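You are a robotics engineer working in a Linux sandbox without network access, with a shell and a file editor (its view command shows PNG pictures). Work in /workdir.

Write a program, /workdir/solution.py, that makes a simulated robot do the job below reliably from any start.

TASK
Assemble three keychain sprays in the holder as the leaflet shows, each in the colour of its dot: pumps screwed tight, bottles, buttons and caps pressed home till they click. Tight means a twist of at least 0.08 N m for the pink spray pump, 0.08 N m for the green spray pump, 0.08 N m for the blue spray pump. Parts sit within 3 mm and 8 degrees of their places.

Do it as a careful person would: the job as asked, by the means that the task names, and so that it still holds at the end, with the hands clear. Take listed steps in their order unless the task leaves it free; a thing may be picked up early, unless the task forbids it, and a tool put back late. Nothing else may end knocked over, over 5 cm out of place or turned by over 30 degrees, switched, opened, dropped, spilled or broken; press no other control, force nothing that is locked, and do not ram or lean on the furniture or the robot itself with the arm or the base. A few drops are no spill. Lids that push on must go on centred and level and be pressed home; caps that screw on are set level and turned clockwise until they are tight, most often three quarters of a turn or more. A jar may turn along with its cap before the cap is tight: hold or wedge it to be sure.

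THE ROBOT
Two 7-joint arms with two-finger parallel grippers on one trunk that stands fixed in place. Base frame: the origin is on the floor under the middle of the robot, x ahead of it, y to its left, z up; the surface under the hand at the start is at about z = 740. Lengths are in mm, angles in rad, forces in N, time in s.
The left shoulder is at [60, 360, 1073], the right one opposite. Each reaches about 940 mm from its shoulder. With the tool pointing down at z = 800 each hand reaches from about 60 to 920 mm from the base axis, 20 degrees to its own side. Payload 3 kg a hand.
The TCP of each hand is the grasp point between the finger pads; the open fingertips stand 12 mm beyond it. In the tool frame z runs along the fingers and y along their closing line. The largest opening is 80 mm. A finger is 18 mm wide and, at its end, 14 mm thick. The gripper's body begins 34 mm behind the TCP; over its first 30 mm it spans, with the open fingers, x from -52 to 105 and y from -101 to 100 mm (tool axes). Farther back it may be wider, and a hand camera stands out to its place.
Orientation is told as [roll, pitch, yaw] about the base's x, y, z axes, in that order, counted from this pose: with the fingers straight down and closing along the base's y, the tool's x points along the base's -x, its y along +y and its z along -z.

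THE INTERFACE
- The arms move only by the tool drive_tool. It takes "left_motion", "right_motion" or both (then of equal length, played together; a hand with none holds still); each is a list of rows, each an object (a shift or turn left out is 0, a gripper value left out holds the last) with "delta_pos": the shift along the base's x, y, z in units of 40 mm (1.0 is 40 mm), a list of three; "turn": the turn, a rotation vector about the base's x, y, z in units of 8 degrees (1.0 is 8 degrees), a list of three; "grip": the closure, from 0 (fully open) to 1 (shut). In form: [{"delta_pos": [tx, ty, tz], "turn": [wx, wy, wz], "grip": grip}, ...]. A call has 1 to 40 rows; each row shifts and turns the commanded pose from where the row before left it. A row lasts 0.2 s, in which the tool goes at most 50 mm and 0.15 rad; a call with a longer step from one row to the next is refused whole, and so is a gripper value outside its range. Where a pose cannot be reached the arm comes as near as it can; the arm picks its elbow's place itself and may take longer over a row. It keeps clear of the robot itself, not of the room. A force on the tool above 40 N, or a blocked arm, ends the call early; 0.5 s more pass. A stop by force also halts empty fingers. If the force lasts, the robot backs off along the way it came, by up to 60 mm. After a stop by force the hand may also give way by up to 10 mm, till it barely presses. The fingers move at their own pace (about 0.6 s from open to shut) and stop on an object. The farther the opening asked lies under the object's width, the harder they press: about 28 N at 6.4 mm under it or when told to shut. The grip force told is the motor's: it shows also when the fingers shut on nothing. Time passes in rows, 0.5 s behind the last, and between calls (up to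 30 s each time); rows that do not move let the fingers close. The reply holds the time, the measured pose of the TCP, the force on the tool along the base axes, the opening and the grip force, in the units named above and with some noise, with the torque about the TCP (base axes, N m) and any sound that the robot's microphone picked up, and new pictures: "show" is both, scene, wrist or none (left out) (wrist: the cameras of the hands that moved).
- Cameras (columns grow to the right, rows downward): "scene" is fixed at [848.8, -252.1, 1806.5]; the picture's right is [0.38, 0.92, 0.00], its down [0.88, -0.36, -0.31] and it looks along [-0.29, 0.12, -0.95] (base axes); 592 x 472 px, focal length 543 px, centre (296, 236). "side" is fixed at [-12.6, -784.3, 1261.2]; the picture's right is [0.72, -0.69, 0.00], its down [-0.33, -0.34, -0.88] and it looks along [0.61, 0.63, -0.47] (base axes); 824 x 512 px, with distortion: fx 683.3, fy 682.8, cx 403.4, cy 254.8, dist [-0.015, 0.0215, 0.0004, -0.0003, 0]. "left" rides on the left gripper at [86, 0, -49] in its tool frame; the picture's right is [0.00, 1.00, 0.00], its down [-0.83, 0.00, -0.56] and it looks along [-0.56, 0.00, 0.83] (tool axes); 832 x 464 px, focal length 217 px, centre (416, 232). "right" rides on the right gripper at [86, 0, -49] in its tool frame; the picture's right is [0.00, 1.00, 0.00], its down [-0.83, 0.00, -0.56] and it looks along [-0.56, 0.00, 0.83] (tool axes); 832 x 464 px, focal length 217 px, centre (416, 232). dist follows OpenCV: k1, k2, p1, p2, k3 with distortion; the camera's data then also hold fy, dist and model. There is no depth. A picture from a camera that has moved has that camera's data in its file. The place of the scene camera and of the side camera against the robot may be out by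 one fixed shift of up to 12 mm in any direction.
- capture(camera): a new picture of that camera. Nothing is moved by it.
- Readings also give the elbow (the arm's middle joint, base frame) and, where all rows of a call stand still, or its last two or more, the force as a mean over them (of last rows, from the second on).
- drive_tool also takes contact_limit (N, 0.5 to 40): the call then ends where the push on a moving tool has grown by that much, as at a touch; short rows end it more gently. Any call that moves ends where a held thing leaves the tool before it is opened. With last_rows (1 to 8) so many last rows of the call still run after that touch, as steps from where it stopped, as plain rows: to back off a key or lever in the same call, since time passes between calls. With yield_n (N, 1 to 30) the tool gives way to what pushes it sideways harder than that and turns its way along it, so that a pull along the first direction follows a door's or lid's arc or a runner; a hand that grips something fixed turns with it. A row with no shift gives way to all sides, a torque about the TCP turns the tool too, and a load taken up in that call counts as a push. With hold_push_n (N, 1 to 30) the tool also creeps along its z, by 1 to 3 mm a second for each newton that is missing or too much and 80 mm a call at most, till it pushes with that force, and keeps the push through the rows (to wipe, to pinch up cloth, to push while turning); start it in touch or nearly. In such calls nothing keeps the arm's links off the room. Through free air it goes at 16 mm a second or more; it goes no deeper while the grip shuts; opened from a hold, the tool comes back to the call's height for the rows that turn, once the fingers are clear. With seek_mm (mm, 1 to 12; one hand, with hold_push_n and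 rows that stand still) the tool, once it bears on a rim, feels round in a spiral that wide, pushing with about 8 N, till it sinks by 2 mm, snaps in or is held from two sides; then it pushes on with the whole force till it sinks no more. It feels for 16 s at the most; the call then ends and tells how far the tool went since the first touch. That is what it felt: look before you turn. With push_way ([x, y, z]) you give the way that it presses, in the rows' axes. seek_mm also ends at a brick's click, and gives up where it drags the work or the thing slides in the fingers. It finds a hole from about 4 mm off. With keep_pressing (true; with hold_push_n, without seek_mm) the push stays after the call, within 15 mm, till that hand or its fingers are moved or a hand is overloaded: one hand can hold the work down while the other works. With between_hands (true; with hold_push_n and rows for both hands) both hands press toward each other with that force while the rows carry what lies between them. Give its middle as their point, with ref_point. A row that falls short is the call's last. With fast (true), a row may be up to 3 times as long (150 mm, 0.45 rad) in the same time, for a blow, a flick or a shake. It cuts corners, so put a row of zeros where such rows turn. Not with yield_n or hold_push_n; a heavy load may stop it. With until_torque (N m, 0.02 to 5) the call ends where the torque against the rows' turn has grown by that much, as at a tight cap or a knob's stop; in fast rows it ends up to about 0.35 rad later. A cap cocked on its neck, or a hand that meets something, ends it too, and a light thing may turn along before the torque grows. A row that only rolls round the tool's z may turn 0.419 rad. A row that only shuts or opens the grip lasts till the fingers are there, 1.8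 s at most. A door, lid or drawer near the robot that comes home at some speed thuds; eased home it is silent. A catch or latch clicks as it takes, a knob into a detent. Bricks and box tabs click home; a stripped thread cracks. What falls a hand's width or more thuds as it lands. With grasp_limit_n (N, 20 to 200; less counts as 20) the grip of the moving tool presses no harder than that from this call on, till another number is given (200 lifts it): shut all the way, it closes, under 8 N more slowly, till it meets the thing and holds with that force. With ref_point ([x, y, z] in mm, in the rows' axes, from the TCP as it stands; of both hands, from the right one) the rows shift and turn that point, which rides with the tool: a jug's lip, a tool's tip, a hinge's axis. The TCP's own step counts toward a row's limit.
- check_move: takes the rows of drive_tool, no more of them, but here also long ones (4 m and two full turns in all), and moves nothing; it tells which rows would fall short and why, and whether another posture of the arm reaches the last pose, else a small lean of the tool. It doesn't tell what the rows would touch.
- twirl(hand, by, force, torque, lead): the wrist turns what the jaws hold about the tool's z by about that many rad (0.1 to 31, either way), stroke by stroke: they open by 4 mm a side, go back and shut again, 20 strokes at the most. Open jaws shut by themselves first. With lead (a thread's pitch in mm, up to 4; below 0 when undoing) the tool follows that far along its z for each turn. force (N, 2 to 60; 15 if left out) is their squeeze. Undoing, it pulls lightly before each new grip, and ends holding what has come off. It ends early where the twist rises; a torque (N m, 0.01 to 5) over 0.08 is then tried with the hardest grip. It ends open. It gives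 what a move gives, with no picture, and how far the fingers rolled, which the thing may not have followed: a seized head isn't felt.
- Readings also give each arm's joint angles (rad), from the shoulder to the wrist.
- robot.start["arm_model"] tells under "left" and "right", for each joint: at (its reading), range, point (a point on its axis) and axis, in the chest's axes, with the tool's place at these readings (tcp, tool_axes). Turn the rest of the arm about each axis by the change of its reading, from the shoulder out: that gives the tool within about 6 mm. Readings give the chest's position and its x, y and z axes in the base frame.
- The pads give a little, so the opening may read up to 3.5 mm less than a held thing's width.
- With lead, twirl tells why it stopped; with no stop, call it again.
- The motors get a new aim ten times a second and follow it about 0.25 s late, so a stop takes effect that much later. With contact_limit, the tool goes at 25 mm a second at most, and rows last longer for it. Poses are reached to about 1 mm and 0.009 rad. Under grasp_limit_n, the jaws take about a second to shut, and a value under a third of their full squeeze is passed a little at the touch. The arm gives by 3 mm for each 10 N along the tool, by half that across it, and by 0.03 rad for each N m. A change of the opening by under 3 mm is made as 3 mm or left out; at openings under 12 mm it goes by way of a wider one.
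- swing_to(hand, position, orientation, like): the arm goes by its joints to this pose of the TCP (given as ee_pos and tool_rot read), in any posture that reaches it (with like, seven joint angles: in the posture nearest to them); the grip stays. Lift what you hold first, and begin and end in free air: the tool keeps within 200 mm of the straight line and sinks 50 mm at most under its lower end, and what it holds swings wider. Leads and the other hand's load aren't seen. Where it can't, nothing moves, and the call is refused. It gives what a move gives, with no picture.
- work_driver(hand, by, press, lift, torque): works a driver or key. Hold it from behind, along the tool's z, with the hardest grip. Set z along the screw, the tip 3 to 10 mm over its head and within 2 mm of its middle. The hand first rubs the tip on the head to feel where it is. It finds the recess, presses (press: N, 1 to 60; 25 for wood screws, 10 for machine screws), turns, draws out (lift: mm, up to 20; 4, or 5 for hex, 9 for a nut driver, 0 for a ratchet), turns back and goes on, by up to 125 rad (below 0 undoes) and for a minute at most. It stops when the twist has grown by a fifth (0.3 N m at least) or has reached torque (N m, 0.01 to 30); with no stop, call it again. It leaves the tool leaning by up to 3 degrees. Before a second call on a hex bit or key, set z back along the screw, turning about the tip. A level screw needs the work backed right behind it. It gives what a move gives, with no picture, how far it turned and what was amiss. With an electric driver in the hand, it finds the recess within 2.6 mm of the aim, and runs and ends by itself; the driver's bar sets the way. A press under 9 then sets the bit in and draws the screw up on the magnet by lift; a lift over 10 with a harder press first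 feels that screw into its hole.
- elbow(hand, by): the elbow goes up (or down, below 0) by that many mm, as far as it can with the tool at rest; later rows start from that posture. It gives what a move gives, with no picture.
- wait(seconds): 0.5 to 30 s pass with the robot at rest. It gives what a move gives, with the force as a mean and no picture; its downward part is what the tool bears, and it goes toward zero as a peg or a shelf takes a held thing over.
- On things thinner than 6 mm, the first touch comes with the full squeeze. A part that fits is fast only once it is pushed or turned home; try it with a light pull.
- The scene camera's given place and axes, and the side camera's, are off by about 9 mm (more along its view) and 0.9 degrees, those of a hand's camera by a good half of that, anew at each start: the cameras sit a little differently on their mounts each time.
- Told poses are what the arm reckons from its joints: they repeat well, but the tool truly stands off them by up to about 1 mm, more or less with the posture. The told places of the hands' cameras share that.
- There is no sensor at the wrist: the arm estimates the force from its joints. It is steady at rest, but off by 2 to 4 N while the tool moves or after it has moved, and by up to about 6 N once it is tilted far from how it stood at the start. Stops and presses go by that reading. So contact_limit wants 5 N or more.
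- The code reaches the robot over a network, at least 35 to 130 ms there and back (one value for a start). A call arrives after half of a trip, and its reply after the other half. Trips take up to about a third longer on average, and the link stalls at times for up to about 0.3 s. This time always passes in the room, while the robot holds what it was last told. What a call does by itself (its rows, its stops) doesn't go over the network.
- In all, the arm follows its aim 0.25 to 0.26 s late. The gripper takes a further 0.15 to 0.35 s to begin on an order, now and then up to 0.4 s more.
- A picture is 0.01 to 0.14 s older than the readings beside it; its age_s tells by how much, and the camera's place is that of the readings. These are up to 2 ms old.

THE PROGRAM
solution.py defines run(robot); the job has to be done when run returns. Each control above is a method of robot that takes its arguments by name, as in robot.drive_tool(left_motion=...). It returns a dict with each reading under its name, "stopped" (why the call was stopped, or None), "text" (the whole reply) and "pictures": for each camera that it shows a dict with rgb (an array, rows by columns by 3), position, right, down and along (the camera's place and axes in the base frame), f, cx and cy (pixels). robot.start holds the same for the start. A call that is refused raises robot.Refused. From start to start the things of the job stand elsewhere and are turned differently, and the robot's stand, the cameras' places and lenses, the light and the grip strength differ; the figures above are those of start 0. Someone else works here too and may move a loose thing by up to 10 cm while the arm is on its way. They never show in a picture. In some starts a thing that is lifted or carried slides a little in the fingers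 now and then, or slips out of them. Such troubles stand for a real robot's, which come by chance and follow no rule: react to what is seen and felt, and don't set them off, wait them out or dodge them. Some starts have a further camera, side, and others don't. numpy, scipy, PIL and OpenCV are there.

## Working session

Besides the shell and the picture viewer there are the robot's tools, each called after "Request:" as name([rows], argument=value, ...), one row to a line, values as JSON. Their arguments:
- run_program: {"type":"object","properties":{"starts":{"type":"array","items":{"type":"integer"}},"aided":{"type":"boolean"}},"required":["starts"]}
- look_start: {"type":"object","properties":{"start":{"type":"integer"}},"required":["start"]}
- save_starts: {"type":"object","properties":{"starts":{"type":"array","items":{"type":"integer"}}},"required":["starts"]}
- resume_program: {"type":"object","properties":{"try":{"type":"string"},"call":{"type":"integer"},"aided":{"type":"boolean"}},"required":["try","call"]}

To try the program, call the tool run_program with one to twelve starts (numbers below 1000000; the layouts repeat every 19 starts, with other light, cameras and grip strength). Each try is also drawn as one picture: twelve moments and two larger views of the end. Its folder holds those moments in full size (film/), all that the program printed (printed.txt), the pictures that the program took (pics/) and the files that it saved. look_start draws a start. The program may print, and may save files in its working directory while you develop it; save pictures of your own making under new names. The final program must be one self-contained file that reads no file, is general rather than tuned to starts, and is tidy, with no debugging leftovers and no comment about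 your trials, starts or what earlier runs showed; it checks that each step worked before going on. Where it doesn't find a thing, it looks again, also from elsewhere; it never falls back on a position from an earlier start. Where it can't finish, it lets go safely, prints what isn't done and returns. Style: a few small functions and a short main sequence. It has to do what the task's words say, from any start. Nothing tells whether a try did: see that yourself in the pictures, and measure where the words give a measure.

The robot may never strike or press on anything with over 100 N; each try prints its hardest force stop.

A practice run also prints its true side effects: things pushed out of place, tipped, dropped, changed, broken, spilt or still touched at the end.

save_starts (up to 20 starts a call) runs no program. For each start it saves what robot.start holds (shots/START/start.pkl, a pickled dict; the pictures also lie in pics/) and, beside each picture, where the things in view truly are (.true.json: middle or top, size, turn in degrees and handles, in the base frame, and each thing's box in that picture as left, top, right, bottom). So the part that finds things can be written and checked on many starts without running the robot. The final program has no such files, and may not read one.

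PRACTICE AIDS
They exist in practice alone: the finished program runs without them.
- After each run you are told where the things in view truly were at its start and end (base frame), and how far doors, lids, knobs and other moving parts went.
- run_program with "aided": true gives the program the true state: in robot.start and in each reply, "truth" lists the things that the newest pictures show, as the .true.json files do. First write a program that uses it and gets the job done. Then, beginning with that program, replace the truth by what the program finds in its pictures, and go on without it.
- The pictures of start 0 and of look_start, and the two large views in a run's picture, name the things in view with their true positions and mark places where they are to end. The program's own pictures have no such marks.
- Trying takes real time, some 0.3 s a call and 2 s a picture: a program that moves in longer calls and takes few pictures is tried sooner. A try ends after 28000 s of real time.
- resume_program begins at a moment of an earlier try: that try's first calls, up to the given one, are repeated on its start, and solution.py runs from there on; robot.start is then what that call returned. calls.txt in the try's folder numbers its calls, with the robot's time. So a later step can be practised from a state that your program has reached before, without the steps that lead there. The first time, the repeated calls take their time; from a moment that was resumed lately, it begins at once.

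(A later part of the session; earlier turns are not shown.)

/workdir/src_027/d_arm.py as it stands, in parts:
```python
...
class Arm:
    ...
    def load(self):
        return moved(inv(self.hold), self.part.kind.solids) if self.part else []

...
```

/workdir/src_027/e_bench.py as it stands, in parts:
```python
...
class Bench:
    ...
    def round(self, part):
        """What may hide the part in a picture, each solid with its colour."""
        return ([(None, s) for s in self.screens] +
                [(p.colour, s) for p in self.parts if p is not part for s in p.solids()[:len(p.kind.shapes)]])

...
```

View /tmp/v.png

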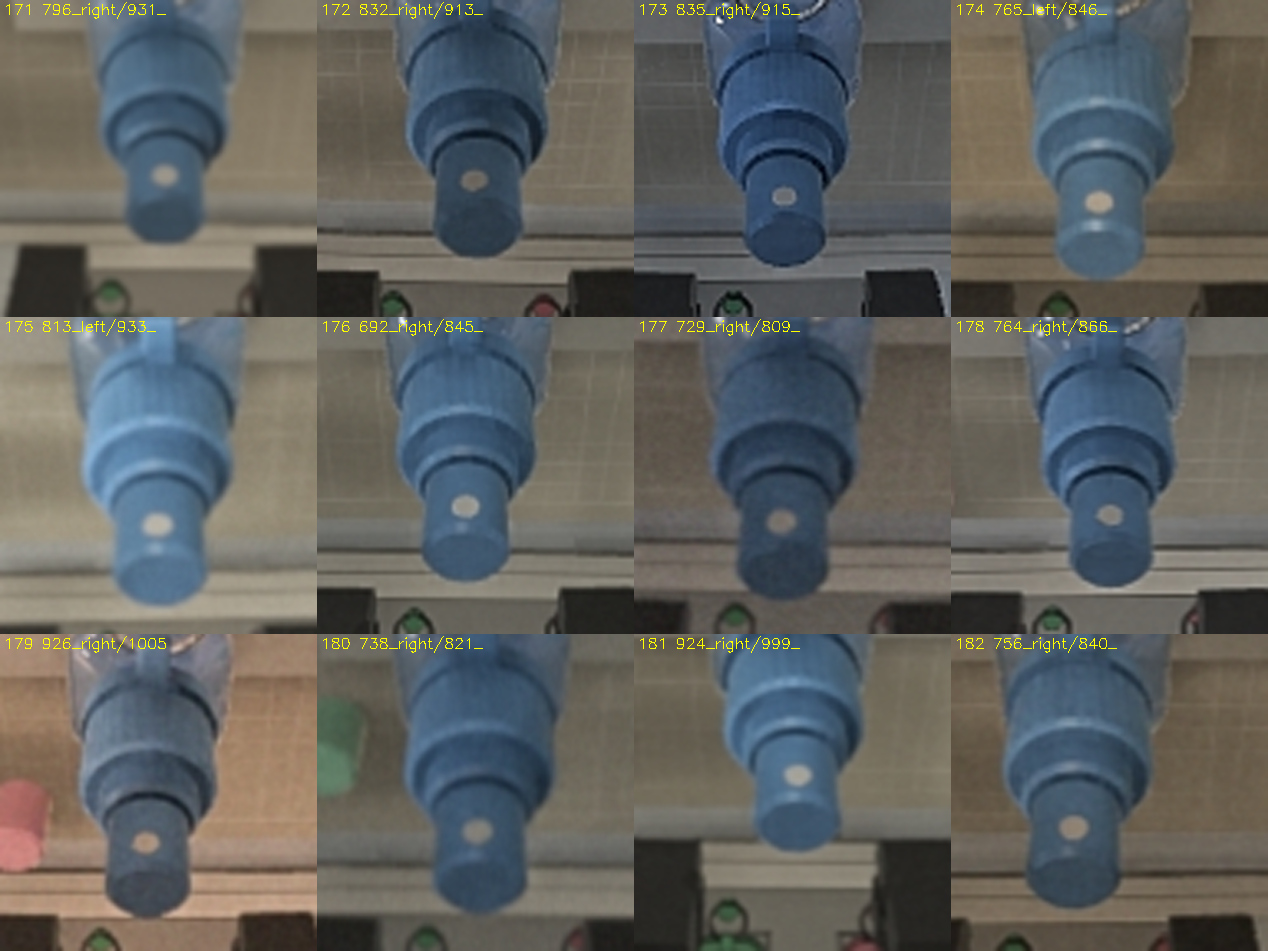

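Request:
run_program(starts=[183,184,185,186,187,188,189,190,205,206,207,194], aided=false)

```text
start 183: the program ran to its end; ended at 1486 s after 869 calls; force stops 0; side effects: none; picture: runs/028_start183/film.png
truly, at the start (base frame, mm): pink bottle bumper middle [547.0, 420.0, 756.0], turned 95.0 degrees; pink key ring collar middle [543.0, 351.0, 762.0], turned -180.0 degrees; green bottle bumper middle [552.0, 120.0, 759.0], turned -33.0 degrees; green key ring collar middle [543.0, 211.0, 762.0], turned -180.0 degrees; blue bottle bumper middle [719.0, -14.0, 759.0], turned 79.0 degrees; blue key ring collar middle [543.0, 281.0, 762.0], turned -180.0 degrees; pink mini bottle middle [710.0, 276.0, 765.0], turned -49.0 degrees; pink spray pump middle [652.0, -419.0, 751.0], turned -92.0 degrees; pink spray button middle [451.0, -375.0, 746.0], turned -138.0 degrees; pink dust cap middle [485.0, 84.0, 760.0], turned -44.0 degrees; green mini bottle middle [620.0, 366.0, 765.0], turned -51.0 degrees; green spray pump middle [560.0, 37.0, 760.0], turned 138.0 degrees; green spray button middle [665.0, -160.0, 754.0], turned -126.0 degrees; green dust cap middle [567.0, -235.0, 760.0], turned -84.0 degrees; blue mini bottle middle [774.0, 382.0, 763.0], turned 0.0 degrees; blue spray pump middle [600.0, -150.0, 760.0], turned 102.0 degrees
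truly, at the end (base frame, mm): pink bottle bumper middle [641.0, 86.0, 769.0], turned 90.0 degrees; pink key ring collar middle [630.0, 85.0, 830.0], turned 180.0 degrees; green bottle bumper middle [641.0, 6.0, 769.0], turned 1.0 degrees; green key ring collar middle [628.0, 5.0, 829.0], turned -179.0 degrees; blue bottle bumper middle [641.0, -74.0, 769.0], turned 1.0 degrees; blue key ring collar middle [628.0, -75.0, 830.0], turned -175.0 degrees; pink mini bottle middle [641.0, 86.0, 802.0], turned 89.0 degrees; pink spray pump middle [641.0, 86.0, 814.0], turned 32.0 degrees; pink spray button middle [641.0, 86.0, 861.0], turned -85.0 degrees; pink dust cap middle [641.0, 86.0, 860.0], turned -44.0 degrees; green mini bottle middle [641.0, 6.0, 802.0], turned -179.0 degrees; green spray pump middle [641.0, 6.0, 814.0], turned 87.0 degrees; green spray button middle [641.0, 6.0, 861.0], turned -89.0 degrees; green dust cap middle [641.0, 6.0, 860.0], turned -86.0 degrees; blue mini bottle middle [641.0, -74.0, 802.0], turned -179.0 degrees; blue spray pump middle [641.0, -74.0, 814.0], turned -89.0 degrees
Trouble: there is no room to pass the blue bottle on

start 184: the program ran to its end; ended at 1309 s after 751 calls; force stops 0; side effects: none; picture: runs/028_start184/film.png
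truly, at the start (base frame, mm): pink bottle bumper middle [622.0, 389.0, 759.0], turned -159.0 degrees; pink key ring collar middle [443.0, 351.0, 762.0], turned 180.0 degrees; green bottle bumper middle [583.0, 276.0, 759.0], turned 15.0 degrees; green key ring collar middle [443.0, 211.0, 762.0], turned -180.0 degrees; blue bottle bumper middle [642.0, 115.0, 759.0], turned -13.0 degrees; blue key ring collar middle [443.0, 281.0, 762.0], turned 180.0 degrees; pink mini bottle middle [658.0, 22.0, 765.0], turned 22.0 degrees; pink spray pump middle [387.0, -152.0, 760.0], turned 150.0 degrees; pink spray button middle [585.0, -198.0, 754.0], turned 144.0 degrees; pink dust cap middle [493.0, -304.0, 760.0], turned -20.0 degrees; green mini bottle middle [368.0, 316.0, 764.0], turned -180.0 degrees; green spray pump middle [394.0, -398.0, 760.0], turned -167.0 degrees; green spray button middle [565.0, -367.0, 754.0], turned -95.0 degrees; green dust cap middle [625.0, -123.0, 760.0], turned 150.0 degrees; blue mini bottle middle [511.0, 224.0, 765.0], turned -102.0 degrees; blue spray pump middle [521.0, -388.0, 760.0], turned -140.0 degrees
truly, at the end (base frame, mm): pink bottle bumper middle [541.0, 87.0, 769.0], turned -91.0 degrees; pink key ring collar middle [528.0, 87.0, 829.0], turned 179.0 degrees; green bottle bumper middle [541.0, 6.0, 769.0], turned 1.0 degrees; green key ring collar middle [528.0, 6.0, 829.0], turned -179.0 degrees; blue bottle bumper middle [541.0, -74.0, 769.0], turned 1.0 degrees; blue key ring collar middle [528.0, -73.0, 829.0], turned -179.0 degrees; pink mini bottle middle [541.0, 87.0, 802.0], turned 89.0 degrees; pink spray pump middle [541.0, 87.0, 814.0], turned -90.0 degrees; pink spray button middle [541.0, 87.0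, 861.0], turned -90.0 degrees; pink dust cap middle [541.0, 87.0, 860.0], turned -20.0 degrees; green mini bottle middle [541.0, 6.0, 802.0], turned -179.0 degrees; green spray pump middle [541.0, 6.0, 814.0], turned -104.0 degrees; green spray button middle [541.0, 6.0, 861.0], turned -88.0 degrees; green dust cap middle [541.0, 6.0, 860.0], turned 151.0 degrees; blue mini bottle middle [541.0, -74.0, 802.0], turned -179.0 degrees; blue spray pump middle [541.0, -74.0, 814.0], turned -88.0 degrees

start 185: the program ran to its end; ended at 1589 s after 956 calls; force stops 0; side effects: none; picture: runs/028_start185/film.png
truly, at the start (base frame, mm): pink bottle bumper middle [465.0, 40.0, 757.0], turned -162.0 degrees; pink key ring collar middle [543.0, 351.0, 762.0], turned -180.0 degrees; green bottle bumper middle [561.0, 75.0, 759.0], turned -9.0 degrees; green key ring collar middle [543.0, 211.0, 762.0], turned -180.0 degrees; blue bottle bumper middle [740.0, 113.0, 759.0], turned 24.0 degrees; blue key ring collar middle [543.0, 281.0, 762.0], turned -180.0 degrees; pink mini bottle middle [481.0, 393.0, 765.0], turned 165.0 degrees; pink spray pump middle [532.0, -104.0, 760.0], turned 114.0 degrees; pink spray button middle [493.0, -150.0, 754.0], turned 108.0 degrees; pink dust cap middle [776.0, -314.0, 752.0], turned 137.0 degrees; green mini bottle middle [655.0, 414.0, 764.0], turned 90.0 degrees; green spray pump middle [570.0, -197.0, 760.0], turned 14.0 degrees; green spray button middle [615.0, -304.0, 754.0], turned 61.0 degrees; green dust cap middle [690.0, -376.0, 760.0], turned -159.0 degrees; blue mini bottle middle [565.0, 420.0, 762.0], turned 91.0 degrees; blue spray pump middle [478.0, -266.0, 752.0], turned -37.0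 degrees
truly, at the end (base frame, mm): pink bottle bumper middle [641.0, 87.0, 769.0], turned -90.0 degrees; pink key ring collar middle [629.0, 86.0, 830.0], turned -177.0 degrees; green bottle bumper middle [641.0, 7.0, 769.0], turned 0.0 degrees; green key ring collar middle [630.0, 7.0, 830.0], turned 177.0 degrees; blue bottle bumper middle [641.0, -73.0, 769.0], turned 0.0 degrees; blue key ring collar middle [628.0, -73.0, 830.0], turned 176.0 degrees; pink mini bottle middle [641.0, 87.0, 802.0], turned 90.0 degrees; pink spray pump middle [641.0, 87.0, 814.0], turned 89.0 degrees; pink spray button middle [641.0, 87.0, 861.0], turned -92.0 degrees; pink dust cap middle [641.0, 87.0, 860.0], turned 137.0 degrees; green mini bottle middle [641.0, 7.0, 802.0], turned -90.0 degrees; green spray pump middle [641.0, 7.0, 814.0], turned -80.0 degrees; green spray button middle [641.0, 7.0, 861.0], turned -89.0 degrees; green dust cap middle [641.0, 7.0, 860.0], turned -169.0 degrees; blue mini bottle middle [641.0, -73.0, 802.0], turned 90.0 degrees; blue spray pump middle [641.0, -73.0, 814.0], turned -91.0 degrees
Trouble: the fingers missed the green bottle
Trouble: the green bottle was not found
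Trouble: the green button slipped out of the hand
Trouble: the green cap slipped out of the hand

start 186: the program ran to its end; ended at 1567 s after 920 calls; force stops 0; side effects: none; picture: runs/028_start186/film.png
truly, at the start (base frame, mm): pink bottle bumper middle [526.0, 37.0, 759.0], turned 111.0 degrees; pink key ring collar middle [593.0, 351.0, 762.0], turned -180.0 degrees; green bottle bumper middle [558.0, 140.0, 759.0], turned -104.0 degrees; green key ring collar middle [593.0, 211.0, 762.0], turned -180.0 degrees; blue bottle bumper middle [559.0, -29.0, 759.0], turned -36.0 degrees; blue key ring collar middle [593.0, 281.0, 762.0], turned -180.0 degrees; pink mini bottle middle [604.0, 72.0, 765.0], turned 110.0 degrees; pink spray pump middle [826.0, -96.0, 751.0], turned -6.0 degrees; pink spray button middle [587.0, 27.0, 754.0], turned -136.0 degrees; pink dust cap middle [757.0, -134.0, 760.0], turned 166.0 degrees; green mini bottle middle [681.0, 296.0, 765.0], turned 25.0 degrees; green spray pump middle [744.0, -399.0, 760.0], turned -158.0 degrees; green spray button middle [543.0, -350.0, 754.0], turned -42.0 degrees; green dust cap middle [503.0, -101.0, 751.0], turned -90.0 degrees; blue mini bottle middle [849.0, 264.0, 757.0], turned 17.0 degrees; blue spray pump middle [620.0, -313.0, 760.0], turned 123.0 degrees
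truly, at the end (base frame, mm): pink bottle bumper middle [691.0, 86.0, 769.0], turned 91.0 degrees; pink key ring collar middle [678.0, 87.0, 829.0], turned -178.0 degrees; green bottle bumper middle [691.0, 6.0, 769.0], turned -91.0 degrees; green key ring collar middle [678.0, 7.0, 829.0], turned 178.0 degrees; blue bottle bumper middle [691.0, -73.0, 769.0], turned -90.0 degrees; blue key ring collar middle [679.0, -73.0, 830.0], turned 180.0 degrees; pink mini bottle middle [691.0, 86.0, 802.0], turned 91.0 degrees; pink spray pump middle [691.0, 86.0, 814.0], turned 34.0 degrees; pink spray button middle [691.0, 86.0, 861.0], turned -90.0 degrees; pink dust cap middle [691.0, 86.0, 860.0], turned 166.0 degrees; green mini bottle middle [691.0, 6.0, 802.0], turned 179.0 degrees; green spray pump middle [691.0, 6.0, 814.0], turned -95.0 degrees; green spray button middle [691.0, 6.0, 861.0], turned -90.0 degrees; green dust cap middle [691.0, 6.0, 860.0], turned 166.0 degrees; blue mini bottle middle [691.0, -73.0, 802.0], turned 90.0 degrees; blue spray pump middle [691.0, -73.0, 814.0], turned -94.0 degrees
Trouble: the pink pump slipped out of the hand

start 187: the program ran to its end; ended at 1574 s after 910 calls; force stops 0; side effects: none; picture: runs/028_start187/film.png
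truly, at the start (base frame, mm): pink bottle bumper middle [428.0, 488.0, 759.0], turned 172.0 degrees; pink key ring collar middle [493.0, 451.0, 762.0], turned -180.0 degrees; green bottle bumper middle [421.0, 270.0, 758.0], turned -129.0 degrees; green key ring collar middle [493.0, 311.0, 762.0], turned -180.0 degrees; blue bottle bumper middle [692.0, 190.0, 759.0], turned -4.0 degrees; blue key ring collar middle [493.0, 381.0, 762.0], turned -180.0 degrees; pink mini bottle middle [669.0, 30.0, 765.0], turned 166.0 degrees; pink spray pump middle [577.0, -120.0, 760.0], turned 52.0 degrees; pink spray button middle [457.0, -183.0, 754.0], turned 120.0 degrees; pink dust cap middle [457.0, 146.0, 760.0], turned -87.0 degrees; green mini bottle middle [480.0, 503.0, 765.0], turned 85.0 degrees; green spray pump middle [618.0, -266.0, 760.0], turned 146.0 degrees; green spray button middle [722.0, -82.0, 747.0], turned -88.0 degrees; green dust cap middle [665.0, -291.0, 760.0], turned -146.0 degrees; blue mini bottle middle [458.0, 200.0, 765.0], turned 142.0 degrees; blue spray pump middle [456.0, -49.0, 760.0], turned 127.0 degrees
truly, at the end (base frame, mm): pink bottle bumper middle [591.0, 186.0, 769.0], turned -180.0 degrees; pink key ring collar middle [580.0, 185.0, 830.0], turned 179.0 degrees; green bottle bumper middle [591.0, 106.0, 769.0], turned 179.0 degrees; green key ring collar middle [580.0, 107.0, 830.0], turned 176.0 degrees; blue bottle bumper middle [591.0, 26.0, 769.0], turned 1.0 degrees; blue key ring collar middle [579.0, 26.0, 830.0], turned -179.0 degrees; pink mini bottle middle [591.0, 186.0, 802.0], turned 90.0 degrees; pink spray pump middle [591.0, 186.0, 814.0], turned -94.0 degrees; pink spray button middle [591.0, 186.0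, 861.0], turned -88.0 degrees; pink dust cap middle [591.0, 186.0, 860.0], turned -95.0 degrees; green mini bottle middle [591.0, 106.0, 802.0], turned 179.0 degrees; green spray pump middle [591.0, 106.0, 814.0], turned -92.0 degrees; green spray button middle [591.0, 106.0, 861.0], turned -89.0 degrees; green dust cap middle [591.0, 106.0, 860.0], turned -147.0 degrees; blue mini bottle middle [591.0, 26.0, 802.0], turned -179.0 degrees; blue spray pump middle [591.0, 26.0, 814.0], turned -91.0 degrees
Trouble: the green button has been moved

start 188: the program ran to its end; ended at 1623 s after 917 calls; force stops 0; side effects: none; picture: runs/028_start188/film.png
truly, at the start (base frame, mm): pink bottle bumper middle [823.0, 265.0, 757.0], turned 174.0 degrees; pink key ring collar middle [593.0, 351.0, 762.0], turned -180.0 degrees; green bottle bumper middle [520.0, 176.0, 758.0], turned 123.0 degrees; green key ring collar middle [593.0, 211.0, 762.0], turned -180.0 degrees; blue bottle bumper middle [515.0, 279.0, 757.0], turned 109.0 degrees; blue key ring collar middle [593.0, 281.0, 762.0], turned -180.0 degrees; pink mini bottle middle [675.0, 191.0, 765.0], turned -32.0 degrees; pink spray pump middle [561.0, -82.0, 760.0], turned 92.0 degrees; pink spray button middle [592.0, -235.0, 754.0], turned -87.0 degrees; pink dust cap middle [638.0, -234.0, 760.0], turned 6.0 degrees; green mini bottle middle [725.0, 338.0, 765.0], turned 73.0 degrees; green spray pump middle [761.0, 121.0, 760.0], turned 160.0 degrees; green spray button middle [776.0, -157.0, 754.0], turned -177.0 degrees; green dust cap middle [749.0, -12.0, 760.0], turned 165.0 degrees; blue mini bottle middle [835.0, 341.0, 761.0], turned 0.0 degrees; blue spray pump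 middle [740.0, -324.0, 760.0], turned -175.0 degrees
truly, at the end (base frame, mm): pink bottle bumper middle [694.0, 87.0, 769.0], turned -179.0 degrees; pink key ring collar middle [681.0, 87.0, 829.0], turned -179.0 degrees; green bottle bumper middle [696.0, 7.0, 769.0], turned 91.0 degrees; green key ring collar middle [684.0, 8.0, 830.0], turned -179.0 degrees; blue bottle bumper middle [697.0, -72.0, 769.0], turned 92.0 degrees; blue key ring collar middle [685.0, -73.0, 830.0], turned -179.0 degrees; pink mini bottle middle [694.0, 88.0, 802.0], turned 91.0 degrees; pink spray pump middle [694.0, 88.0, 814.0], turned -89.0 degrees; pink spray button middle [694.0, 88.0, 861.0], turned -90.0 degrees; pink dust cap middle [694.0, 88.0, 860.0], turned 7.0 degrees; green mini bottle middle [696.0, 7.0, 802.0], turned -179.0 degrees; green spray pump middle [696.0, 7.0, 814.0], turned 111.0 degrees; green spray button middle [696.0, 7.0, 861.0], turned -85.0 degrees; green dust cap middle [696.0, 7.0, 860.0], turned 166.0 degrees; blue mini bottle middle [697.0, -72.0, 802.0], turned -178.0 degrees; blue spray pump middle [697.0, -72.0, 814.0], turned -85.0 degrees
Trouble: the blue bumper has been moved
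Trouble: the pink collar slipped out of the hand

start 189: the program ran to its end; ended at 1822 s after 1093 calls; force stops 0; side effects: none; picture: runs/028_start189/film.png
truly, at the start (base frame, mm): pink bottle bumper middle [556.0, -15.0, 759.0], turned -38.0 degrees; pink key ring collar middle [543.0, 301.0, 762.0], turned -180.0 degrees; green bottle bumper middle [544.0, 59.0, 759.0], turned -21.0 degrees; green key ring collar middle [543.0, 161.0, 762.0], turned -180.0 degrees; blue bottle bumper middle [512.0, -112.0, 759.0], turned 175.0 degrees; blue key ring collar middle [543.0, 231.0, 762.0], turned -180.0 degrees; pink mini bottle middle [485.0, 69.0, 765.0], turned -4.0 degrees; pink spray pump middle [747.0, -509.0, 752.0], turned 132.0 degrees; pink spray button middle [677.0, -363.0, 754.0], turned 148.0 degrees; pink dust cap middle [566.0, -200.0, 760.0], turned 82.0 degrees; green mini bottle middle [731.0, 40.0, 765.0], turned 115.0 degrees; green spray pump middle [744.0, -208.0, 760.0], turned -93.0 degrees; green spray button middle [668.0, -414.0, 754.0], turned 149.0 degrees; green dust cap middle [736.0, -153.0, 760.0], turned 95.0 degrees; blue mini bottle middle [477.0, 203.0, 765.0], turned 164.0 degrees; blue spray pump middle [544.0, -285.0, 760.0], turned 173.0 degrees
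truly, at the end (base frame, mm): pink bottle bumper middle [641.0, 36.0, 769.0], turned -90.0 degrees; pink key ring collar middle [628.0, 36.0, 829.0], turned 180.0 degrees; green bottle bumper middle [641.0, -43.0, 769.0], turned 0.0 degrees; green key ring collar middle [628.0, -43.0, 830.0], turned 179.0 degrees; blue bottle bumper middle [641.0, -124.0, 769.0], turned -180.0 degrees; blue key ring collar middle [644.0, -135.0, 830.0], turned -74.0 degrees; pink mini bottle middle [641.0, 36.0, 802.0], turned 90.0 degrees; pink spray pump middle [511.0, -372.0, 759.0], turned -63.0 degrees; pink spray button middle [677.0, -363.0, 754.0], turned 148.0 degrees; pink dust cap middle [566.0, -200.0, 760.0], turned 82.0 degrees; green mini bottle middle [641.0, -43.0, 802.0], turned 180.0 degrees; green spray pump middle [673.0, -342.0, 759.0], turned 91.0 degrees; green spray button middle [668.0, -414.0, 754.0], turned 149.0 degrees; green dust cap middle [736.0, -152.0, 760.0], turned 93.0 degrees; blue mini bottle middle [641.0, -124.0, 802.0], turned -180.0 degrees; blue spray pump middle [544.0, -282.0, 760.0], turned 84.0 degrees
Trouble: the left hand met something
Trouble: the blue collar is not where it was
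Trouble: the blue collar was not found
Trouble: the blue collar was not found
Trouble: the blue collar is not where it was
Trouble: the blue collar was not found
Trouble: the blue collar was not found
Trouble: the blue collar is not where it was
Trouble: the blue collar was not found
Trouble: the blue collar was not found
Trouble: the blue collar is not where it was
Trouble: the blue collar was not found
Trouble: the blue collar was not found
Trouble: the blue collar is not where it was
Trouble: the blue collar was not found
Trouble: the blue collar was not found
Trouble: the blue collar was not found
Trouble: the blue collar was not found
Trouble: the blue collar was not found
Trouble: the blue collar is not where it was
Not done: blue collar, pink pump, green pump, blue pump, pink button, green button, blue button, pink cap, green cap, blue cap

start 190: the program ran to its end; ended at 1494 s after 849 calls; force stops 0; side effects: none; picture: runs/028_start190/film.png
truly, at the start (base frame, mm): pink bottle bumper middle [554.0, 93.0, 759.0], turned -150.0 degrees; pink key ring collar middle [543.0, 301.0, 762.0], turned 180.0 degrees; green bottle bumper middle [605.0, 328.0, 759.0], turned -78.0 degrees; green key ring collar middle [543.0, 161.0, 762.0], turned -180.0 degrees; blue bottle bumper middle [608.0, 238.0, 759.0], turned -13.0 degrees; blue key ring collar middle [543.0, 231.0, 762.0], turned 180.0 degrees; pink mini bottle middle [465.0, 3.0, 764.0], turned -180.0 degrees; pink spray pump middle [556.0, -564.0, 751.0], turned -139.0 degrees; pink spray button middle [559.0, -159.0, 754.0], turned -73.0 degrees; pink dust cap middle [636.0, -436.0, 760.0], turned 125.0 degrees; green mini bottle middle [735.0, 175.0, 765.0], turned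 -11.0 degrees; green spray pump middle [758.0, -6.0, 760.0], turned -66.0 degrees; green spray button middle [716.0, -453.0, 746.0], turned 178.0 degrees; green dust cap middle [484.0, -381.0, 760.0], turned 144.0 degrees; blue mini bottle middle [682.0, 221.0, 765.0], turned 57.0 degrees; blue spray pump middle [778.0, -345.0, 760.0], turned -47.0 degrees
truly, at the end (base frame, mm): pink bottle bumper middle [642.0, 36.0, 769.0], turned -90.0 degrees; pink key ring collar middle [628.0, 37.0, 829.0], turned 180.0 degrees; green bottle bumper middle [641.0, -44.0, 769.0], turned -91.0 degrees; green key ring collar middle [628.0, -44.0, 829.0], turned 178.0 degrees; blue bottle bumper middle [641.0, -124.0, 769.0], turned 1.0 degrees; blue key ring collar middle [628.0, -124.0, 829.0], turned -179.0 degrees; pink mini bottle middle [641.0, 36.0, 802.0], turned -90.0 degrees; pink spray pump middle [641.0, 36.0, 814.0], turned -147.0 degrees; pink spray button middle [641.0, 36.0, 861.0], turned -91.0 degrees; pink dust cap middle [641.0, 36.0, 860.0], turned 124.0 degrees; green mini bottle middle [641.0, -44.0, 802.0], turned 179.0 degrees; green spray pump middle [641.0, -44.0, 814.0], turned -92.0 degrees; green spray button middle [641.0, -44.0, 861.0], turned -91.0 degrees; green dust cap middle [641.0, -44.0, 860.0], turned 144.0 degrees; blue mini bottle middle [641.0, -124.0, 802.0], turned -179.0 degrees; blue spray pump middle [641.0, -124.0, 814.0], turned -88.0 degrees

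start 205: the program ran to its end; ended at 1485 s after 859 calls; force stops 1, the hardest at 40 N; side effects: none; picture: runs/028_start205/film.png
truly, at the start (base frame, mm): pink bottle bumper middle [526.0, 37.0, 759.0], turned 111.0 degrees; pink key ring collar middle [593.0, 351.0, 762.0], turned -180.0 degrees; green bottle bumper middle [558.0, 140.0, 759.0], turned -104.0 degrees; green key ring collar middle [593.0, 211.0, 762.0], turned -180.0 degrees; blue bottle bumper middle [559.0, -29.0, 759.0], turned -36.0 degrees; blue key ring collar middle [593.0, 281.0, 762.0], turned -180.0 degrees; pink mini bottle middle [604.0, 72.0, 765.0], turned 110.0 degrees; pink spray pump middle [826.0, -96.0, 751.0], turned -6.0 degrees; pink spray button middle [587.0, 27.0, 754.0], turned -136.0 degrees; pink dust cap middle [757.0, -134.0, 760.0], turned 166.0 degrees; green mini bottle middle [681.0, 296.0, 765.0], turned 25.0 degrees; green spray pump middle [744.0, -399.0, 760.0], turned -158.0 degrees; green spray button middle [543.0, -350.0, 754.0], turned -42.0 degrees; green dust cap middle [503.0, -101.0, 751.0], turned -90.0 degrees; blue mini bottle middle [849.0, 264.0, 757.0], turned 17.0 degrees; blue spray pump middle [620.0, -313.0, 760.0], turned 123.0 degrees
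truly, at the end (base frame, mm): pink bottle bumper middle [692.0, 87.0, 769.0], turned 90.0 degrees; pink key ring collar middle [679.0, 87.0, 830.0], turned 178.0 degrees; green bottle bumper middle [691.0, 6.0, 769.0], turned -89.0 degrees; green key ring collar middle [680.0, 7.0, 830.0], turned 179.0 degrees; blue bottle bumper middle [691.0, -73.0, 769.0], turned -90.0 degrees; blue key ring collar middle [680.0, -74.0, 830.0], turned 179.0 degrees; pink mini bottle middle [692.0, 87.0, 802.0], turned 90.0 degrees; pink spray pump middle [692.0, 87.0, 814.0], turned -39.0 degrees; pink spray button middle [692.0, 87.0, 861.0], turned -89.0 degrees; pink dust cap middle [692.0, 87.0, 860.0], turned 165.0 degrees; green mini bottle middle [691.0, 6.0, 802.0], turned -179.0 degrees; green spray pump middle [691.0, 6.0, 814.0], turned -78.0 degrees; green spray button middle [691.0, 6.0, 861.0], turned -88.0 degrees; green dust cap middle [691.0, 6.0, 860.0], turned 163.0 degrees; blue mini bottle middle [691.0, -73.0, 802.0], turned 90.0 degrees; blue spray pump middle [691.0, -73.0, 814.0], turned -90.0 degrees

start 206: the program ran to its end; ended at 1487 s after 878 calls; force stops 0; side effects: none; picture: runs/028_start206/film.png
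truly, at the start (base frame, mm): pink bottle bumper middle [428.0, 488.0, 759.0], turned 172.0 degrees; pink key ring collar middle [493.0, 451.0, 762.0], turned -180.0 degrees; green bottle bumper middle [421.0, 270.0, 758.0], turned -129.0 degrees; green key ring collar middle [493.0, 311.0, 762.0], turned -180.0 degrees; blue bottle bumper middle [692.0, 190.0, 759.0], turned -4.0 degrees; blue key ring collar middle [493.0, 381.0, 762.0], turned -180.0 degrees; pink mini bottle middle [669.0, 30.0, 765.0], turned 166.0 degrees; pink spray pump middle [577.0, -120.0, 760.0], turned 52.0 degrees; pink spray button middle [457.0, -183.0, 754.0], turned 120.0 degrees; pink dust cap middle [457.0, 146.0, 760.0], turned -87.0 degrees; green mini bottle middle [480.0, 503.0, 765.0], turned 85.0 degrees; green spray pump middle [618.0, -266.0, 760.0], turned 146.0 degrees; green spray button middle [722.0, -82.0, 747.0], turned -88.0 degrees; green dust cap middle [665.0, -291.0, 760.0], turned -146.0 degrees; blue mini bottle middle [458.0, 200.0, 765.0], turned 142.0 degrees; blue spray pump middle [456.0, -49.0, 760.0], turned 127.0 degrees
truly, at the end (base frame, mm): pink bottle bumper middle [591.0, 186.0, 769.0], turned -179.0 degrees; pink key ring collar middle [579.0, 186.0, 830.0], turned -180.0 degrees; green bottle bumper middle [591.0, 107.0, 769.0], turned -90.0 degrees; green key ring collar middle [579.0, 107.0, 830.0], turned -180.0 degrees; blue bottle bumper middle [591.0, 26.0, 769.0], turned 1.0 degrees; blue key ring collar middle [579.0, 26.0, 830.0], turned 180.0 degrees; pink mini bottle middle [591.0, 186.0, 802.0], turned 91.0 degrees; pink spray pump middle [591.0, 186.0, 814.0], turned -85.0 degrees; pink spray button middle [591.0,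 186.0, 861.0], turned -90.0 degrees; pink dust cap middle [591.0, 186.0, 860.0], turned -88.0 degrees; green mini bottle middle [591.0, 107.0, 802.0], turned -180.0 degrees; green spray pump middle [591.0, 107.0, 814.0], turned -93.0 degrees; green spray button middle [591.0, 107.0, 861.0], turned -90.0 degrees; green dust cap middle [591.0, 107.0, 860.0], turned -146.0 degrees; blue mini bottle middle [591.0, 26.0, 802.0], turned -179.0 degrees; blue spray pump middle [591.0, 26.0, 814.0], turned -87.0 degrees
Trouble: the blue cap is not where it was

start 207: the program ran to its end; ended at 1510 s after 857 calls; force stops 0; side effects: none; picture: runs/028_start207/film.png
truly, at the start (base frame, mm): pink bottle bumper middle [823.0, 265.0, 757.0], turned 174.0 degrees; pink key ring collar middle [593.0, 351.0, 762.0], turned -180.0 degrees; green bottle bumper middle [520.0, 176.0, 758.0], turned 123.0 degrees; green key ring collar middle [593.0, 211.0, 762.0], turned -180.0 degrees; blue bottle bumper middle [515.0, 279.0, 757.0], turned 109.0 degrees; blue key ring collar middle [593.0, 281.0, 762.0], turned -180.0 degrees; pink mini bottle middle [675.0, 190.0, 765.0], turned -32.0 degrees; pink spray pump middle [561.0, -82.0, 760.0], turned 92.0 degrees; pink spray button middle [592.0, -235.0, 754.0], turned -87.0 degrees; pink dust cap middle [638.0, -234.0, 760.0], turned 6.0 degrees; green mini bottle middle [725.0, 338.0, 765.0], turned 73.0 degrees; green spray pump middle [761.0, 121.0, 760.0], turned 160.0 degrees; green spray button middle [776.0, -157.0, 754.0], turned -177.0 degrees; green dust cap middle [749.0, -12.0, 760.0], turned 165.0 degrees; blue mini bottle middle [835.0, 341.0, 761.0], turned 0.0 degrees; blue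 spray pump middle [740.0, -324.0, 760.0], turned -175.0 degrees
truly, at the end (base frame, mm): pink bottle bumper middle [695.0, 86.0, 769.0], turned -178.0 degrees; pink key ring collar middle [682.0, 86.0, 829.0], turned -179.0 degrees; green bottle bumper middle [696.0, 6.0, 769.0], turned 90.0 degrees; green key ring collar middle [683.0, 5.0, 829.0], turned -180.0 degrees; blue bottle bumper middle [697.0, -74.0, 769.0], turned -180.0 degrees; blue key ring collar middle [684.0, -73.0, 830.0], turned 176.0 degrees; pink mini bottle middle [695.0, 86.0, 802.0], turned 92.0 degrees; pink spray pump middle [695.0, 86.0, 814.0], turned -89.0 degrees; pink spray button middle [695.0, 86.0, 861.0], turned -89.0 degrees; pink dust cap middle [695.0, 86.0, 860.0], turned 6.0 degrees; green mini bottle middle [696.0, 6.0, 802.0], turned -180.0 degrees; green spray pump middle [696.0, 6.0, 814.0], turned 109.0 degrees; green spray button middle [696.0, 6.0, 861.0], turned -89.0 degrees; green dust cap middle [696.0, 6.0, 860.0], turned 166.0 degrees; blue mini bottle middle [697.0, -74.0, 802.0], turned -180.0 degrees; blue spray pump middle [697.0, -74.0, 814.0], turned -81.0 degrees
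Trouble: there is no way to take the blue bottle

start 194: the program ran to its end; ended at 1461 s after 870 calls; force stops 2, the hardest at 40 N; side effects: none; picture: runs/028_start194/film.png
truly, at the start (base frame, mm): pink bottle bumper middle [464.0, 511.0, 758.0], turned -178.0 degrees; pink key ring collar middle [443.0, 451.0, 762.0], turned -180.0 degrees; green bottle bumper middle [630.0, 373.0, 759.0], turned -89.0 degrees; green key ring collar middle [443.0, 311.0, 762.0], turned -180.0 degrees; blue bottle bumper middle [640.0, 293.0, 759.0], turned -100.0 degrees; blue key ring collar middle [443.0, 381.0, 762.0], turned -180.0 degrees; pink mini bottle middle [358.0, 404.0, 761.0], turned -180.0 degrees; pink spray pump middle [634.0, -296.0, 760.0], turned 74.0 degrees; pink spray button middle [376.0, 31.0, 754.0], turned -47.0 degrees; pink dust cap middle [468.0, -321.0, 751.0], turned -10.0 degrees; green mini bottle middle [403.0, 498.0, 765.0], turned -39.0 degrees; green spray pump middle [428.0, -127.0, 760.0], turned 154.0 degrees; green spray button middle [639.0, -31.0, 754.0], turned 52.0 degrees; green dust cap middle [528.0, -129.0, 760.0], turned -40.0 degrees; blue mini bottle middle [617.0, 220.0, 765.0], turned -116.0 degrees; blue spray pump middle [465.0, -2.0, 764.0], turned 161.0 degrees
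truly, at the end (base frame, mm): pink bottle bumper middle [542.0, 186.0, 769.0], turned -180.0 degrees; pink key ring collar middle [530.0, 185.0, 830.0], turned -179.0 degrees; green bottle bumper middle [541.0, 106.0, 769.0], turned -90.0 degrees; green key ring collar middle [528.0, 106.0, 830.0], turned -180.0 degrees; blue bottle bumper middle [541.0, 26.0, 769.0], turned -90.0 degrees; blue key ring collar middle [529.0, 26.0, 830.0], turned -179.0 degrees; pink mini bottle middle [542.0, 186.0, 802.0], turned 90.0 degrees; pink spray pump middle [542.0, 186.0, 814.0], turned -70.0 degrees; pink spray button middle [542.0, 186.0, 861.0], turned -87.0 degrees; pink dust cap middle [542.0, 186.0, 860.0], turned -136.0 degrees; green mini bottle middle [541.0, 106.0, 802.0], turned -180.0 degrees; green spray pump middle [541.0, 106.0, 814.0], turned -91.0 degrees; green dust cap middle [541.0, 106.0, 860.0], turned -40.0 degrees; blue mini bottle middle [541.0, 26.0, 802.0], turned 180.0 degrees; blue spray pump middle [541.0, 26.0, 814.0], turned 89.0 degrees; blue spray button middle [541.0, 26.0, 861.0], turned -88.0 degrees
```

```bash
cd /workdir; cat > pl.py <<'EOF'
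import sys,glob,json,os
import numpy as np
d='runs/'+sys.argv[1]; a,b=int(sys.argv[2]),int(sys.argv[3])
fs=sorted(glob.glob(d+'/pics/*.json'),key=lambda f:int(os.path.basename(f).split('_')[0]))
for f in fs:
    n=int(os.path.basename(f).split('_')[0])
    if a<=n<=b:
        j=json.load(open(f)); print(os.path.basename(f)[:-5],j['position'],np.round(j['along'],2))
EOF
python pl.py 028_start189 330 520; sed -n 370,470p runs/028_start189/calls.txt | awk '{printf "%s:%s:%s ",$1,$2,$4} END{print ""}'
```

```text
330_right [640.9, -130.9, 860.3] [ 0.    0.57 -0.82]
332_right [640.0, -131.3, 901.9] [ 0.    0.57 -0.82]
336_left [390.9, 194.3, 869.5] [ 0.56 -0.   -0.83]
339_left [542.9, 250.1, 869.6] [-0.43 -0.36 -0.83]
345_left [458.8, 88.5, 861.5] [ 0.06  0.56 -0.82]
356_left [563.4, 95.1, 841.0] [-0.   -0.98 -0.18]
357_right [473.5, -107.1, 965.4] [ 0.56  0.58 -0.58]
369_right [639.2, -211.9, 912.6] [ 0.    0.56 -0.83]
373_left [399.4, -11.9, 880.3] [ 0.78 -0.36 -0.51]
383_right [640.9, -211.7, 858.8] [ 0.01  0.56 -0.83]
385_right [639.8, -211.7, 897.5] [ 0.01  0.56 -0.83]
390_left [472.2, 299.9, 864.3] [ 0.56 -0.   -0.83]
393_left [623.6, 355.9, 864.8] [-0.43 -0.36 -0.83]
397_left [471.7, 300.1, 863.9] [ 0.56  0.   -0.83]
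405_left [556.9, 35.4, 938.5] [ 0.56 -0.   -0.83]
411_left [556.3, 36.4, 934.9] [ 0.56 -0.   -0.83]
414_left [556.6, 36.2, 908.9] [ 0.56 -0.   -0.83]
418_left [471.6, 160.9, 864.3] [ 0.56 -0.   -0.83]
421_left [623.8, 215.6, 865.0] [-0.43 -0.36 -0.83]
426_left [472.0, 160.5, 863.7] [ 0.56 -0.   -0.83]
434_left [557.8, -44.3, 939.5] [ 0.56 -0.   -0.83]
440_left [557.3, -42.9, 935.9] [ 0.56 -0.   -0.83]
443_left [556.3, -43.8, 908.2] [ 0.56 -0.   -0.83]
448_left [471.6, 231.0, 865.0] [ 0.56 -0.   -0.83]
452_left [623.0, 285.3, 864.6] [-0.43 -0.36 -0.83]
456_left [471.4, 229.7, 864.4] [ 0.56  0.   -0.83]
465_left [556.5, -124.4, 940.5] [ 0.57 -0.   -0.82]
473_left [728.0, -120.5, 938.2] [-0.55 -0.02 -0.83]
478_left [557.1, -124.8, 907.3] [ 0.56  0.   -0.83]
486_left [556.8, -124.0, 907.2] [ 0.57 -0.   -0.82]
494_left [557.3, -124.5, 907.2] [ 0.57 -0.   -0.82]
503_left [553.4, -124.2, 894.8] [ 0.55 -0.01 -0.83]
511_left [499.0, 265.2, 1016.2] [ 0.56  0.   -0.83]
513_left [518.4, -3.2, 1015.9] [ 0.56 -0.   -0.83]
515_left [627.3, -124.4, 1016.4] [ 0.24  0.51 -0.83]
519_left [829.0, 245.4, 1016.6] [-0.56 -0.   -0.83]
370:606.4:swing_to 371:608.0:drive_tool 372:608.2:capture 373:610.8:swing_to 374:613.2:swing_to 375:613.3:capture 376:614.7:drive_tool 377:617.1:swing_to 378:619.5:swing_to 379:619.6:capture 380:620.5:drive_tool 381:623.3:drive_tool 382:624.5:drive_tool 383:625.3:drive_tool 384:629.1:drive_tool 385:630.2:swing_to 386:632.2:swing_to 387:632.3:capture 388:633.4:swing_to 389:635.2:drive_tool 390:638.0:drive_tool 391:639.2:drive_tool 392:640.4:drive_tool 393:640.5:capture 394:641.4:swing_to 395:642.6:drive_tool 396:642.7:capture 397:643.8:drive_tool 398:646.1:swing_to 399:647.2:swing_to 400:648.6:drive_tool 401:648.7:capture 402:651.3:swing_to 403:653.6:swing_to 404:653.7:capture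 405:655.4:drive_tool 406:657.8:swing_to 407:660.1:swing_to 408:660.2:capture 409:661.1:drive_tool 410:663.9:drive_tool 411:665.1:drive_tool 412:665.9:drive_tool 413:669.7:drive_tool 414:670.8:swing_to 415:672.7:swing_to 416:674.4:swing_to 417:674.5:capture 418:677.6:swing_to 419:680.4:swing_to 420:682.2:drive_tool 421:684.9:drive_tool 422:685.9:drive_tool 423:687.1:drive_tool 424:687.2:capture 425:688.5:drive_tool 426:691.5:swing_to 427:694.3:swing_to 428:695.4:drive_tool 429:695.5:capture 430:696.4:drive_tool 431:699.2:drive_tool 432:700.4:drive_tool 433:701.4:drive_tool 434:702.2:drive_tool 435:703.4:drive_tool 436:704.2:drive_tool 437:704.3:capture 438:705.5:drive_tool 439:708.4:drive_tool 440:709.6:drive_tool 441:711.6:drive_tool 442:712.4:drive_tool 443:713.6:drive_tool 444:714.8:drive_tool 445:714.9:capture 446:716.2:drive_tool 447:719.0:drive_tool 448:724.6:drive_tool 449:726.6:drive_tool 450:727.4:drive_tool 451:729.5:drive_tool 452:730.9:drive_tool 453:731.1:capture 454:732.1:drive_tool 455:734.9:drive_tool 456:736.7:drive_tool 457:738.8:swing_to 458:740.8:swing_to 459:743.0:swing_to 460:744.4:drive_tool 461:744.5:capture 462:746.9:swing_to 463:747.0:capture 464:750.0:swing_to 465:750.1:capture 466:753.2:swing_to 467:756.0:swing_to 468:758.9:swing_to 469:759.0:capture 470:761.8:swing_to 
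```

View /workdir/runs/028_start189/film.png

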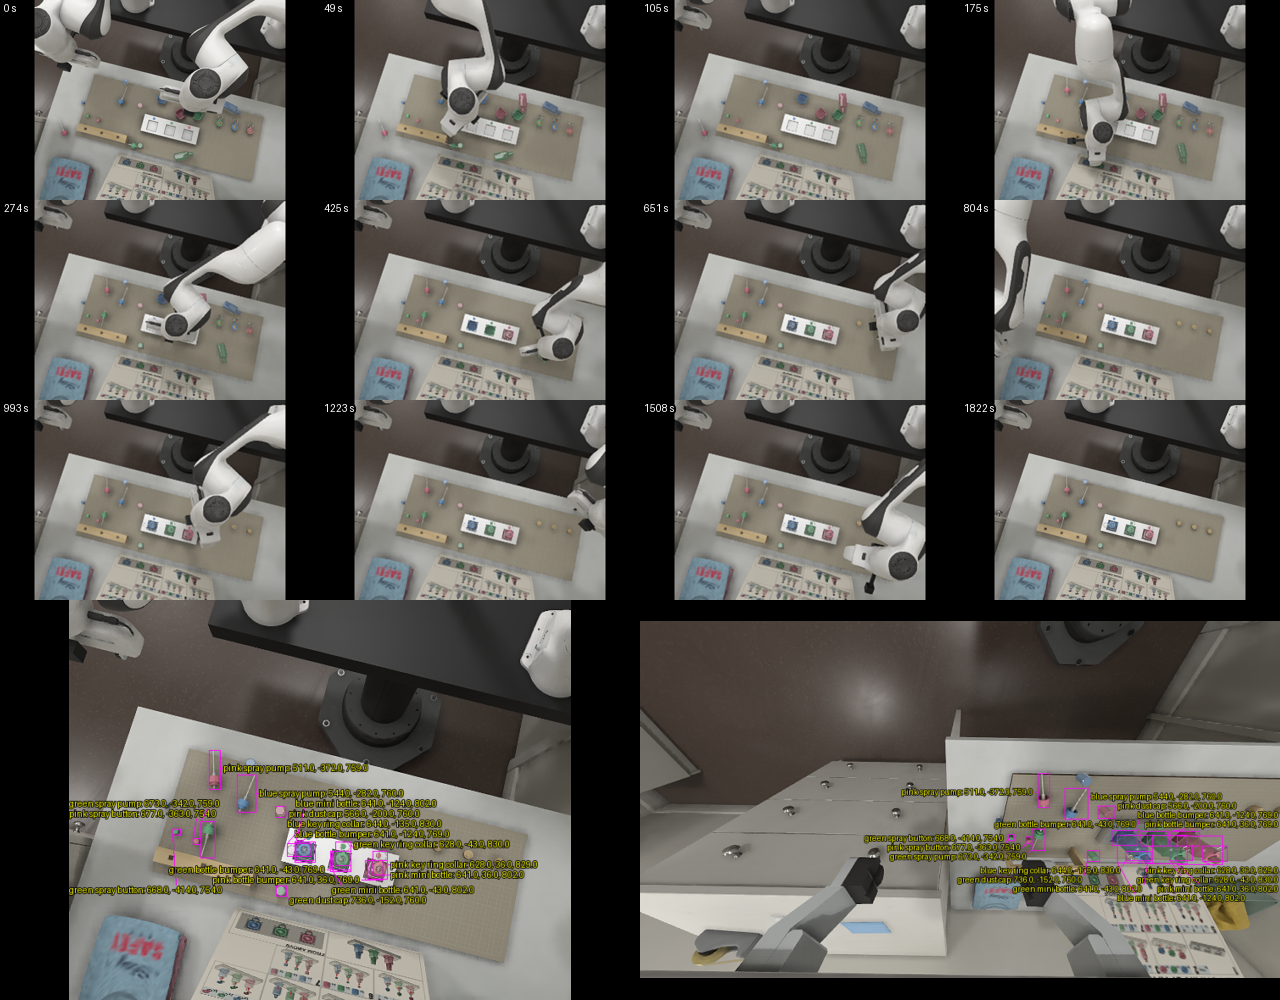

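```bash
cd /workdir && cat > pv.py <<'EOF'
import sys,glob,json,os
import numpy as np, cv2
# crops round a point: RUN_start x,y,z radius n1 n2 ...
d='runs/'+sys.argv[1]+'/pics/'; P=np.array(list(map(float,sys.argv[2].split(',')))); r=int(sys.argv[3])
ims=[]
for n in sys.argv[4:]:
    f=glob.glob(d+f'{int(n):03d}_*.json')[0]; j=json.load(open(f))
    X=P-np.array(j['position']); q=np.array([X@j['right'],X@j['down'],X@j['along']])
    u,v=q[:2]/q[2]*j['f']+(j['cx'],j['cy'])
    c=cv2.getRectSubPix(cv2.imread(f[:-5]+'.png'),(2*r,2*r),(float(u),float(v)))
    c=cv2.resize(c,(400,400),interpolation=cv2.INTER_CUBIC)
    cv2.putText(c,os.path.basename(f)[:-5],(3,14),0,.5,(0,255,255),1); ims.append(c)
while len(ims)%3: ims.append(np.zeros_like(ims[0]))
cv2.imwrite('/tmp/v.png',np.vstack([np.hstack(ims[i:i+3]) for i in range(0,len(ims),3)]))
EOF
python pv.py 028_start189 543,231,762 80 448 452 456; cp /tmp/v.png /tmp/v1.png; python pv.py 028_start189 641,-124,850 100 465 473 478 486 494 503
```

```text
(no output)
```

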